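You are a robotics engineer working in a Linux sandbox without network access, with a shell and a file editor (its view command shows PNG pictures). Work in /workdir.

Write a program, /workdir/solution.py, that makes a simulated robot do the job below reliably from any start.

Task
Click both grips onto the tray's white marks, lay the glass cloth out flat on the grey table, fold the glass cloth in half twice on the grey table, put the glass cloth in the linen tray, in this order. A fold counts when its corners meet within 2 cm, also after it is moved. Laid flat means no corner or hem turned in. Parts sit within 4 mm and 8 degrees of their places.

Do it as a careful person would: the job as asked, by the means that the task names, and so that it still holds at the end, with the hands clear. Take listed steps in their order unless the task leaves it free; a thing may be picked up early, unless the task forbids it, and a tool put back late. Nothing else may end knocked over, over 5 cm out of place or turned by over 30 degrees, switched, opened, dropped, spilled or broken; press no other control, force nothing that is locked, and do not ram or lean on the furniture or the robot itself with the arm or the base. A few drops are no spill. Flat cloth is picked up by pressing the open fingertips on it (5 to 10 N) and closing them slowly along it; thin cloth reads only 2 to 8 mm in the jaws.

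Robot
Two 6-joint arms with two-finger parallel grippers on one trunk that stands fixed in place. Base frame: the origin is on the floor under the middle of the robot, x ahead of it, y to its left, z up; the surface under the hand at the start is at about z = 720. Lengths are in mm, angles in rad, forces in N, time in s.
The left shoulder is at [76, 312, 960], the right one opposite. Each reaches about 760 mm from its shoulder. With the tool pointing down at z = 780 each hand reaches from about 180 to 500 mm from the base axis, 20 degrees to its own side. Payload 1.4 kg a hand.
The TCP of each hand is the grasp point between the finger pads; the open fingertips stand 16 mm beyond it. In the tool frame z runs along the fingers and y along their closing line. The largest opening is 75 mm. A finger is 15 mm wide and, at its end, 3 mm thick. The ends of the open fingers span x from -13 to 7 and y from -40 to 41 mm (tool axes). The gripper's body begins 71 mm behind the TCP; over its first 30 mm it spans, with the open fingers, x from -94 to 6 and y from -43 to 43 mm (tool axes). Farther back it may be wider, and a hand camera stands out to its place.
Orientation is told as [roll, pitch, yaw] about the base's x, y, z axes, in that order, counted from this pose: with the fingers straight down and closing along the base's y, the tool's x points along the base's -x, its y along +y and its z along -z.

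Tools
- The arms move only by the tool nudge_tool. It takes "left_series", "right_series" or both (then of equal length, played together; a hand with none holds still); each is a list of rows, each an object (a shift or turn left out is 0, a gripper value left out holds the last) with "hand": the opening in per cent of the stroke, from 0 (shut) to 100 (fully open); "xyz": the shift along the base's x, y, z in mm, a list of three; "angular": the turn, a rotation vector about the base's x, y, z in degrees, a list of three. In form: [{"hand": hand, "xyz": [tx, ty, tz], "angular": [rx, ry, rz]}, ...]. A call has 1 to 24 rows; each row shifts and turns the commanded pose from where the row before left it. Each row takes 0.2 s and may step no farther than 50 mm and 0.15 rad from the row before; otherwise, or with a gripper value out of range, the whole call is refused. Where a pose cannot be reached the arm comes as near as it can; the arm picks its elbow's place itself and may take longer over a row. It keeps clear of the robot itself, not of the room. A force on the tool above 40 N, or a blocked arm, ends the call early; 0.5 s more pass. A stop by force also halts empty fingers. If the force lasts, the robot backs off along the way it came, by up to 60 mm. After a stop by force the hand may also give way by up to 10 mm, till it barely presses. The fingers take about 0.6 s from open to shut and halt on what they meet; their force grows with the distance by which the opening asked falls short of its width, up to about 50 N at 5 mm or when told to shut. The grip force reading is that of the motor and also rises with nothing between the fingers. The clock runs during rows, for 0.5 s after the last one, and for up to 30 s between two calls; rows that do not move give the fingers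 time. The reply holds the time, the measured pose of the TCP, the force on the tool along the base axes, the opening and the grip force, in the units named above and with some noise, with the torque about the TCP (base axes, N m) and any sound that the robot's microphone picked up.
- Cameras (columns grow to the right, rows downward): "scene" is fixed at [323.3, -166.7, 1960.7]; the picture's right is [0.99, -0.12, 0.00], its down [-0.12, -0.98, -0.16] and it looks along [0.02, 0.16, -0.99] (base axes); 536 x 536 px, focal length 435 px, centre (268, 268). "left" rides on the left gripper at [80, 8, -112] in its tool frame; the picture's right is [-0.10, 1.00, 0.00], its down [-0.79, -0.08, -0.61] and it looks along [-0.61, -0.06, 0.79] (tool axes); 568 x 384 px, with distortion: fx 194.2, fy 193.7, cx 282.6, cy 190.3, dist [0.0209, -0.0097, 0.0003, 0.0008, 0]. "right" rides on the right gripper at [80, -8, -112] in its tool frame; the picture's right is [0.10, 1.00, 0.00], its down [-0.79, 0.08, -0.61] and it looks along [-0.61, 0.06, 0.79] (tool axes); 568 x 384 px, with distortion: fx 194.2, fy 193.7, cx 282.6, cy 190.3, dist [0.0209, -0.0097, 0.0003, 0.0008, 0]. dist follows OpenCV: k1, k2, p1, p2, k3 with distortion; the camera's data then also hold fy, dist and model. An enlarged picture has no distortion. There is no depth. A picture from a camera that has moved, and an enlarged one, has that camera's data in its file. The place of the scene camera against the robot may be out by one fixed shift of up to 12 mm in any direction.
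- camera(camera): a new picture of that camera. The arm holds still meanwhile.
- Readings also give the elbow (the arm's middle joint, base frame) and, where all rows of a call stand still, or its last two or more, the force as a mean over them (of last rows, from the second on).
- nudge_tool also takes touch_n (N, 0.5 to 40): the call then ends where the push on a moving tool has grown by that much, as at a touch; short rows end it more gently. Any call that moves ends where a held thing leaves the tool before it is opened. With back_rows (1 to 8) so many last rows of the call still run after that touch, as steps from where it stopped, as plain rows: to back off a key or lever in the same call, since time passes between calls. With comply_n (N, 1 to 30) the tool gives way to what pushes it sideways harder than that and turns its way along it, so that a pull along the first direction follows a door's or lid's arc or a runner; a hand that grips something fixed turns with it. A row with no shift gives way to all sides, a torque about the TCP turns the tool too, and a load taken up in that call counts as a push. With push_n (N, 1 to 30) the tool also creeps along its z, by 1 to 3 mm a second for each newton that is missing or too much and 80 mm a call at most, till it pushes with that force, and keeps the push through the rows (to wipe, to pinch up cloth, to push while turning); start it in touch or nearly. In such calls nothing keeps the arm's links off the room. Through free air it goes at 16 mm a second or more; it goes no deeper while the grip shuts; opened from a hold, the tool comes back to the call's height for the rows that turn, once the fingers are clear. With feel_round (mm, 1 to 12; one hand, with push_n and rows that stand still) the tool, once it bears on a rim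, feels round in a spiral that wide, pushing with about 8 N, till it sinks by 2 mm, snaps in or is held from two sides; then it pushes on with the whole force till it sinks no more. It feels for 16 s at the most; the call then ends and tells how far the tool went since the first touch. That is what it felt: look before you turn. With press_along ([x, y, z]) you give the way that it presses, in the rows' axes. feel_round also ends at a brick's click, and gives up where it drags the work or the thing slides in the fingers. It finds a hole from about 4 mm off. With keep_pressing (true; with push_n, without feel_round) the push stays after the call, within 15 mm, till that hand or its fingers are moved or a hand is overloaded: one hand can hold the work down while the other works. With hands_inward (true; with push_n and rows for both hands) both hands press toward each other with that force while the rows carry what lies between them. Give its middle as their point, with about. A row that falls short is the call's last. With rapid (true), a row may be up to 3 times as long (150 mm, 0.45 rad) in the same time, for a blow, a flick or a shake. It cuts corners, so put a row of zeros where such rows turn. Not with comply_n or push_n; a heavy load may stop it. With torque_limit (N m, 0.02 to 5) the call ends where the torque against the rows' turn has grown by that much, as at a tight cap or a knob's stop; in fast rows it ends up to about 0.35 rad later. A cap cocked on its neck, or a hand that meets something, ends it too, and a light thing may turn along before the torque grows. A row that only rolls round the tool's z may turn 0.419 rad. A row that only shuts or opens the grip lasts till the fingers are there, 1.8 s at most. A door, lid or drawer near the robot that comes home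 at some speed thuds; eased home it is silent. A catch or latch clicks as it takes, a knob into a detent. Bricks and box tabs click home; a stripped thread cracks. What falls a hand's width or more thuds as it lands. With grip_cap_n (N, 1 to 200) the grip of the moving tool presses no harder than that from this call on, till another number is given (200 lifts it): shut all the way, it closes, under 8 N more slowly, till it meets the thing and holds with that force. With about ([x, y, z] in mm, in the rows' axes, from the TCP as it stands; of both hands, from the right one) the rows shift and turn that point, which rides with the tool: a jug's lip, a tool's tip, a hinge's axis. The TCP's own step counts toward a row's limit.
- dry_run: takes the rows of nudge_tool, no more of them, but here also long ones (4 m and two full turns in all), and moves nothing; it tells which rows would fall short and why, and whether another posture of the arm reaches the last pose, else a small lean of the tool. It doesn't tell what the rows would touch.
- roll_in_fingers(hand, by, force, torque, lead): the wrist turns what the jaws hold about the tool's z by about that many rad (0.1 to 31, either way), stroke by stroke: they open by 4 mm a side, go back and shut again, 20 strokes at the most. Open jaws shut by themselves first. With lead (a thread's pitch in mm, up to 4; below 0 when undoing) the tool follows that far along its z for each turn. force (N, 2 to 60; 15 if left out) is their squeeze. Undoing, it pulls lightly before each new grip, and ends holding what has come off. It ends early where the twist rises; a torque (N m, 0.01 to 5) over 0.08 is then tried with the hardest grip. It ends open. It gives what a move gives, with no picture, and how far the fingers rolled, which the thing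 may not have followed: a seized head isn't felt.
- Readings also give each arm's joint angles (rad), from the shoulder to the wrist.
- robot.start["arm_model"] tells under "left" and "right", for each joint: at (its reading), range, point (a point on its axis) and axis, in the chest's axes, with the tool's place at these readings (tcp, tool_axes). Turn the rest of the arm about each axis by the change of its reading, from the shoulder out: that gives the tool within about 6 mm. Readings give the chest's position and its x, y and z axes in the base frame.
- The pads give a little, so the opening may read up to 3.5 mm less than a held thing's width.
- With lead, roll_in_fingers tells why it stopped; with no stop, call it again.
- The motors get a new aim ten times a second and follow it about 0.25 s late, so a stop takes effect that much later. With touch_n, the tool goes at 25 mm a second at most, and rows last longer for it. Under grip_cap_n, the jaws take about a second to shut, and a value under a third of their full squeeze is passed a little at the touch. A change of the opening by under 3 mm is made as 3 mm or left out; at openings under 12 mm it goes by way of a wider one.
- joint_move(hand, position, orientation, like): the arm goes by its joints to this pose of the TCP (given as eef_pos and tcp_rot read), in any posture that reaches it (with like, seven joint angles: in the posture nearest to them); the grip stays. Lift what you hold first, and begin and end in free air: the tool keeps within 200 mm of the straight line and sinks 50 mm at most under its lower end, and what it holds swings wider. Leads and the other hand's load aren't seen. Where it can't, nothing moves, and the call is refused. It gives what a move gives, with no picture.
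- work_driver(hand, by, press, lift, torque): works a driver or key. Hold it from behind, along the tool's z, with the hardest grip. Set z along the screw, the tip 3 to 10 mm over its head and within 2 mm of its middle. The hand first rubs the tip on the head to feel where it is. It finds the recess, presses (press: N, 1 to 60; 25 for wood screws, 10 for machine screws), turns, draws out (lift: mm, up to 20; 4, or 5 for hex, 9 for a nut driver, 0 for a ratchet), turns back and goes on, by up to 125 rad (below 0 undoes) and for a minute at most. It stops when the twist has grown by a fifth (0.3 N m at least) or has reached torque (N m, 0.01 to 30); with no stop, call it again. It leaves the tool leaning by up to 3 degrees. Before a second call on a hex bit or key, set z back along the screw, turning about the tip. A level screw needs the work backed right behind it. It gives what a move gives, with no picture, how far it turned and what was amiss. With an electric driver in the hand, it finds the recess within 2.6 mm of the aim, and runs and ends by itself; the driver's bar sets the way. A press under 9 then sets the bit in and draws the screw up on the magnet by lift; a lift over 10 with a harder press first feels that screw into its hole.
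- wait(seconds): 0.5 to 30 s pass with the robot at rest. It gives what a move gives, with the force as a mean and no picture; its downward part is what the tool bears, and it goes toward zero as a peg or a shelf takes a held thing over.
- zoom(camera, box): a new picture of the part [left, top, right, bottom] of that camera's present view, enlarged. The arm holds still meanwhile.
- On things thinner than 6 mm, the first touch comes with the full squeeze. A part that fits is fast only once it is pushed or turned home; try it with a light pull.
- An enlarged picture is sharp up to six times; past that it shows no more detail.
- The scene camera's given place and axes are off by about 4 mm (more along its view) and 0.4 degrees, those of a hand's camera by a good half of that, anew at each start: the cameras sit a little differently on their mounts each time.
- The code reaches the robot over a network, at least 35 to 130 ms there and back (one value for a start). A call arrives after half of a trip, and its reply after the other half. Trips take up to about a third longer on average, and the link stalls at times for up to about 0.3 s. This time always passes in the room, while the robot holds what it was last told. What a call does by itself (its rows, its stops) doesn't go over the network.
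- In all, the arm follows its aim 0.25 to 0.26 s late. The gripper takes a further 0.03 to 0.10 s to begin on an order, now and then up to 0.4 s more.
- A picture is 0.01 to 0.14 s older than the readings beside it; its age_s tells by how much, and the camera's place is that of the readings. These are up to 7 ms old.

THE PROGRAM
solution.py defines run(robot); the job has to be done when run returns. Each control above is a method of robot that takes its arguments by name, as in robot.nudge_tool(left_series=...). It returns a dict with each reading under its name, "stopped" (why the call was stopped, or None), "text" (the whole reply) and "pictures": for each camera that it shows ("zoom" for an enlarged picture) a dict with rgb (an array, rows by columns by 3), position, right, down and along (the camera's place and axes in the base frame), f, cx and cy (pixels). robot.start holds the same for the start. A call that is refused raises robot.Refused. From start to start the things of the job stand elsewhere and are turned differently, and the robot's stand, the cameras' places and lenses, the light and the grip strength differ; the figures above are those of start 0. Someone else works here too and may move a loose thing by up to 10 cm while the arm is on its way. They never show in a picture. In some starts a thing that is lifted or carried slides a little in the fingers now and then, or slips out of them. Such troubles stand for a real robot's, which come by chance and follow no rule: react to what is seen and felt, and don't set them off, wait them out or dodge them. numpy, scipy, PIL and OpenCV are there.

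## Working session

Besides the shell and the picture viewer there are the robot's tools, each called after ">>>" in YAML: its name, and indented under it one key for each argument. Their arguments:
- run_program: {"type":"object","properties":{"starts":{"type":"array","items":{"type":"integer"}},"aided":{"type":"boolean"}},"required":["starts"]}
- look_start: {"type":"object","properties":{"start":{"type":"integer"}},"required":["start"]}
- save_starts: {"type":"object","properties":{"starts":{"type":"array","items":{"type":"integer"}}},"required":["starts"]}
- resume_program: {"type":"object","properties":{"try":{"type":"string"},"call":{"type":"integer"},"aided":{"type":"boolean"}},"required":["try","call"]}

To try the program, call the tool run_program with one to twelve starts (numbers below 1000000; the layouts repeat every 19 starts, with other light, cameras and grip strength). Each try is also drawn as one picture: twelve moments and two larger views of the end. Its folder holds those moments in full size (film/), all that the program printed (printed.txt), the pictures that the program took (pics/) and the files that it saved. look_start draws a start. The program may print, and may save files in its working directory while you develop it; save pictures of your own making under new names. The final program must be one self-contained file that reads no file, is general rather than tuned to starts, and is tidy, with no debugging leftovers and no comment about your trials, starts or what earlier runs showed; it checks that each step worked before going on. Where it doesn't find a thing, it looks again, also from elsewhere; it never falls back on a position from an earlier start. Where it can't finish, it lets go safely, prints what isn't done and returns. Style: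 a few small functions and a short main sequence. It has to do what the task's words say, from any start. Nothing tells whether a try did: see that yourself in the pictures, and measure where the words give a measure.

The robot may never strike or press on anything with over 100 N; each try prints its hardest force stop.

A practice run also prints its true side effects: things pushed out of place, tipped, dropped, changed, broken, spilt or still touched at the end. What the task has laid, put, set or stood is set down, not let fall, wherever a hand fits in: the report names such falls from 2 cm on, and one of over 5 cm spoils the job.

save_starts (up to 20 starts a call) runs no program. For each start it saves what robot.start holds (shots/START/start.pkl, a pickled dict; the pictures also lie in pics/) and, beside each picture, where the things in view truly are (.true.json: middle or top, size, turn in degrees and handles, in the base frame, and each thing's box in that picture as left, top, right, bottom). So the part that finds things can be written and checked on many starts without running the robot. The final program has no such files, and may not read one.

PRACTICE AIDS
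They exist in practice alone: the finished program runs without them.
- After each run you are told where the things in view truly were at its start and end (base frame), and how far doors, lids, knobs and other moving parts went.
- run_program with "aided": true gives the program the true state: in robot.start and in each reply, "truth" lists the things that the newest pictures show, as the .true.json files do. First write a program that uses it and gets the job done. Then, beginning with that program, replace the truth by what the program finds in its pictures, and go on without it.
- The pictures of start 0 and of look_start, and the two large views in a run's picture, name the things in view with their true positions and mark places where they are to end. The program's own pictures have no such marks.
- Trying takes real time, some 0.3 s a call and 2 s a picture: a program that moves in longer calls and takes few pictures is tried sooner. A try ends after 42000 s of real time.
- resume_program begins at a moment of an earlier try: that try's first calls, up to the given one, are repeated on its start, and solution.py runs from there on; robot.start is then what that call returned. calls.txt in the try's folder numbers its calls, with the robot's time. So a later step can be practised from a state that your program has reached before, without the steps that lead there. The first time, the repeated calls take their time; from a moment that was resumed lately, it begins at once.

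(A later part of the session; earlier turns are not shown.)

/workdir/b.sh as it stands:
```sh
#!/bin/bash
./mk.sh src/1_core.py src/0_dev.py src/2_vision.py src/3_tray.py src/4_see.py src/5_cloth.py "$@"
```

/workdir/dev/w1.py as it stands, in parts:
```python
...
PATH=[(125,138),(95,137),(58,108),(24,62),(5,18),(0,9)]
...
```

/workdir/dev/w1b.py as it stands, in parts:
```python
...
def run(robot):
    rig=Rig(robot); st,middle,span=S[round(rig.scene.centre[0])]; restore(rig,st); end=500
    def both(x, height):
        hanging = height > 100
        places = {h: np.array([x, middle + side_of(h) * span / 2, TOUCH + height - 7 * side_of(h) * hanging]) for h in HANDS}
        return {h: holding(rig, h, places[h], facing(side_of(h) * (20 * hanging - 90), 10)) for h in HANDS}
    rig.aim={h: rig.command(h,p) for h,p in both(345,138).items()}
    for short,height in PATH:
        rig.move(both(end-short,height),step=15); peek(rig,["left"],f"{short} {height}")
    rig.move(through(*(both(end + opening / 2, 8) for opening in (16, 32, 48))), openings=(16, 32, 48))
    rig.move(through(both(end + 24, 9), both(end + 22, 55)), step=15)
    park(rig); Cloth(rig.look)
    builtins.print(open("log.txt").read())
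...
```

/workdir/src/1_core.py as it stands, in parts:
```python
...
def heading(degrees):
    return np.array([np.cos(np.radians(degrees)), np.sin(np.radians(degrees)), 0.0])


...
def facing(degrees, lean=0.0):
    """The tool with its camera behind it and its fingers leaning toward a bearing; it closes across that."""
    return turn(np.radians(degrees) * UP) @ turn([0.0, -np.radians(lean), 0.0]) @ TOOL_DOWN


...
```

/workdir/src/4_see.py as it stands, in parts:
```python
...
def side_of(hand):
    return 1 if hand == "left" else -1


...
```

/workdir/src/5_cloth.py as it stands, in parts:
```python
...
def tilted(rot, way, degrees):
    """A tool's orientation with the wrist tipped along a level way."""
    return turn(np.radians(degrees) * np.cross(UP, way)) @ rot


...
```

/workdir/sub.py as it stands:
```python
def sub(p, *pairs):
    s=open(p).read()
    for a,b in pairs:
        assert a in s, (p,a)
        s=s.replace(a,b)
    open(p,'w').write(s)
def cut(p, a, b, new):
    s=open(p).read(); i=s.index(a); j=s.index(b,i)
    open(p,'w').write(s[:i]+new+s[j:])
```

```bash
cd /workdir && python3 - <<'EOF'
from sub import *
sub('dev/w1b.py',('def both(x, height):','def both(x, height, tilt=0, yaw=20):'),('facing(side_of(h) * (20 * hanging - 90), 10))','tilted(facing(side_of(h) * (yaw * hanging - 90), 10), heading(0), tilt))'),('both(345,138)','both(262,175)'),
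('for short,height in PATH:','for short,height,*more in PATH:'),('both(end-short,height),step','both(end-short,height,*more),step'))
EOF
python3 dev/w1b.py "[(238,175,25),(232,166,25),(206,157,25),(180,147,25),(155,138,25),(125,137,25),(85,108,25),(42,62,15),(10,18),(0,9)]" && ./b.sh dev/w1.py
```

```text
built
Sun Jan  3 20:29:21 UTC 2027
```

>>> resume_program:
  try: "188_start127"
  call: 331
  aided: true

```text
start 127: the program ran to its end; ended at 325 s after 37 calls; force stops 0; side effects: none; picture: runs/193_start127/film.png
truly, at the start (base frame, mm): linen tray middle [394.0, 358.0, 740.0], turned -94.0 degrees; tray grip middle [346.0, 382.0, 736.0], turned -94.0 degrees; tray grip middle [443.0, 335.0, 736.0], turned -94.0 degrees; glass cloth middle [439.0, -168.0, 738.0], its own corners [[384.0, -54.0, 721.0], [526.0, -78.0, 721.0], [432.0, -200.0, 743.0], [275.0, -260.0, 722.0]], 30% lying open; grey table top [547.0, 39.0, 720.0], turned -90.0 degrees; linen tray top [394.0, 358.0, 725.0], turned -4.0 degrees
truly, at the end (base frame, mm): linen tray middle [626.0, 388.0, 740.0], turned -90.0 degrees; tray grip middle [463.0, 389.0, 759.0], turned -90.0 degrees; tray grip middle [789.0, 387.0, 759.0], turned -90.0 degrees; glass cloth middle [432.0, -42.0, 722.0], its own corners [[355.0, 208.0, 723.0], [364.0, 204.0, 721.0], [357.0, -290.0, 721.0], [353.0, -288.0, 723.0]], 52% lying open; grey table top [547.0, 39.0, 720.0], turned -90.0 degrees; linen tray top [626.0, 388.0, 725.0], turned 0.0 degrees
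   peek 238 175 [[265, 188, 907]] c0 [232 203 742] 0-3 [-24 493 -15] 1-2 [ -1 494  -9] 0-1 [-29   5  -1] 3-2 [-6  6  5]
   peek 232 166 [[270, 188, 898]] c0 [245 204 733] 0-3 [-20 493 -15] 1-2 [  4 494  -9] 0-1 [-30   6  -2] 3-2 [-6  7  4]
   peek 206 157 [[295, 188, 889]] c0 [269 204 724] 0-3 [-14 494 -16] 1-2 [ -3 493 -10] 0-1 [-17   6  -1] 3-2 [-6  5  5]
   peek 180 147 [[322, 187, 879]] c0 [271 203 721] 0-3 [-33 492 -10] 1-2 [-21 493  -4] 0-1 [-15   4   0] 3-2 [-3  5  6]
   peek 155 138 [[347, 187, 870]] c0 [276 201 721] 0-3 [-40 490  -3] 1-2 [-29 492   0] 0-1 [-11   3   0] 3-2 [0 5 3]
   peek 125 137 [[377, 188, 870]] c0 [303 201 721] 0-3 [-37 492  -3] 1-2 [-26 493   0] 0-1 [-11   3   0] 3-2 [0 4 3]
      holding left [415.  188.5 837.5] 0 5
   peek 85 108 [[418, 188, 840]] c0 [321 201 722] 0-3 [-20 494   1] 1-2 [-16 492   0] 0-1 [-10   4   1] 3-2 [-6  2  0]
   peek 42 62 [[459, 189, 803]] c0 [327 204 723] 0-3 [-18 495   0] 1-2 [-14 493   0] 0-1 [-9  4  2] 3-2 [-5  2  2]
   peek 10 18 [[490, 189, 756]] c0 [346 209 723] 0-3 [  2 497   0] 1-2 [  6 496   0] 0-1 [-9  4  2] 3-2 [-5  3  2]
   peek 0 9 [[501, 187, 752]] c0 [356 209 723] 0-3 [  3 497   0] 1-2 [  8 496   0] 0-1 [-9  4  2] 3-2 [-4  3  2]
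   TRUE cloth [[355, 208, 723], [364, 204, 721], [357, -290, 721], [353, -288, 723]] 0.52 735.0 01,12,23,30,02,13: [ 10.  494.    4.9 496.  498.  492.1] {}
```

>>> resume_program:
  try: "188_start146"
  call: 355
  aided: true

```text
start 146: the program ran to its end; ended at 369 s after 37 calls; force stops 0; side effects: none; picture: runs/194_start146/film.png
truly, at the start (base frame, mm): linen tray middle [394.0, 358.0, 740.0], turned -94.0 degrees; tray grip middle [346.0, 382.0, 736.0], turned -94.0 degrees; tray grip middle [443.0, 335.0, 736.0], turned -94.0 degrees; glass cloth middle [439.0, -168.0, 738.0], its own corners [[384.0, -54.0, 721.0], [526.0, -78.0, 721.0], [432.0, -200.0, 743.0], [275.0, -260.0, 722.0]], 30% lying open; grey table top [547.0, 39.0, 720.0], turned -90.0 degrees; linen tray top [394.0, 358.0, 725.0], turned -4.0 degrees
truly, at the end (base frame, mm): linen tray middle [630.0, 386.0, 740.0], turned -90.0 degrees; tray grip middle [467.0, 386.0, 759.0], turned -90.0 degrees; tray grip middle [793.0, 386.0, 759.0], turned -90.0 degrees; glass cloth middle [452.0, -41.0, 722.0], its own corners [[370.0, 206.0, 722.0], [382.0, 204.0, 721.0], [382.0, -291.0, 721.0], [375.0, -287.0, 724.0]], 51% lying open; grey table top [547.0, 39.0, 720.0], turned -90.0 degrees; linen tray top [630.0, 386.0, 725.0], turned 0.0 degrees
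   peek 238 175 [[265, 190, 907]] c0 [245 206 744] 0-3 [-17 495  -9] 1-2 [ 15 493  -6] 0-1 [-33   5   0] 3-2 [-1  3  3]
   peek 232 166 [[271, 190, 898]] c0 [247 206 736] 0-3 [-19 495  -9] 1-2 [ 14 493  -7] 0-1 [-33   5   1] 3-2 [0 3 3]
   peek 206 157 [[297, 189, 889]] c0 [258 201 729] 0-3 [-23 490  -7] 1-2 [ 25 491  -9] 0-1 [-55   1   4] 3-2 [-7  2  2]
   peek 180 147 [[323, 189, 880]] c0 [277 203 721] 0-3 [-34 491  -6] 1-2 [-10 490  -3] 0-1 [-36   4   0] 3-2 [-12   3   3]
   peek 155 138 [[347, 188, 870]] c0 [285 199 721] 0-3 [-28 489  -2] 1-2 [-18 493   0] 0-1 [-21  -1   0] 3-2 [-11   3   2]
   peek 125 137 [[377, 188, 869]] c0 [310 198 721] 0-3 [-37 488  -1] 1-2 [-23 493   0] 0-1 [-20  -1   0] 3-2 [-6  4  1]
      holding left [415.  190.5 837.5] 0 5
      holding right [ 415.  -279.5  851.5] 0 5
   peek 85 108 [[417, 190, 841]] c0 [332 198 721] 0-3 [-22 488  -2] 1-2 [-11 493   0] 0-1 [-18  -2   0] 3-2 [-7  3  2]
   peek 42 62 [[459, 190, 803]] c0 [341 203 722] 0-3 [-16 490  -3] 1-2 [ -8 493   0] 0-1 [-14   1   1] 3-2 [-6  4  4]
   peek 10 18 [[489, 190, 754]] c0 [358 207 722] 0-3 [ -5 494  -2] 1-2 [  1 497   0] 0-1 [-12   1   1] 3-2 [-6  4  3]
   peek 0 9 [[502, 189, 752]] c0 [370 207 722] 0-3 [ -6 495  -2] 1-2 [  0 497   0] 0-1 [-13   2   1] 3-2 [-7  4  3]
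   TRUE cloth [[370, 206, 722], [382, 204, 721], [382, -291, 721], [375, -287, 724]] 0.51 738.0 01,12,23,30,02,13: [ 12.2 495.    8.6 493.  497.1 491.1] {}
```

```bash
cd /workdir && ls && wc -l src/*.py
```

```text
__pycache__
b.sh
cl.sh
dev
gl.sh
kin_test.py
l.sh
lg.sh
m.png
m1.png
m2.sh
mk.sh
mm.sh
mont.py
nog.sh
pics
pk.py
pp.py
r1.sh
r3.sh
rc.py
rep.sh
runs
s.sh
sec.sh
sh.sh
shots
sl.sh
solution.py
src
src_old10
src_old11
src_old12
src_old13
src_old14
src_old15
src_old16
src_old17
src_old18
src_old19
src_old4
src_old5
src_old6
src_old7
src_old8
src_old9
st.py
start0
strip.py
sub.py
v.sh
v1.png
v2.pkl
v2.png
v2.txt
v2b.pkl
v2b.png
wl.sh
x2.sh
x3.sh
x4.py
x5.py
   73 src/0_dev.py
  387 src/1_core.py
  148 src/2_vision.py
  275 src/3_tray.py
  111 src/4_see.py
  542 src/5_cloth.py
   93 src/6_main.py
 1629 total
```

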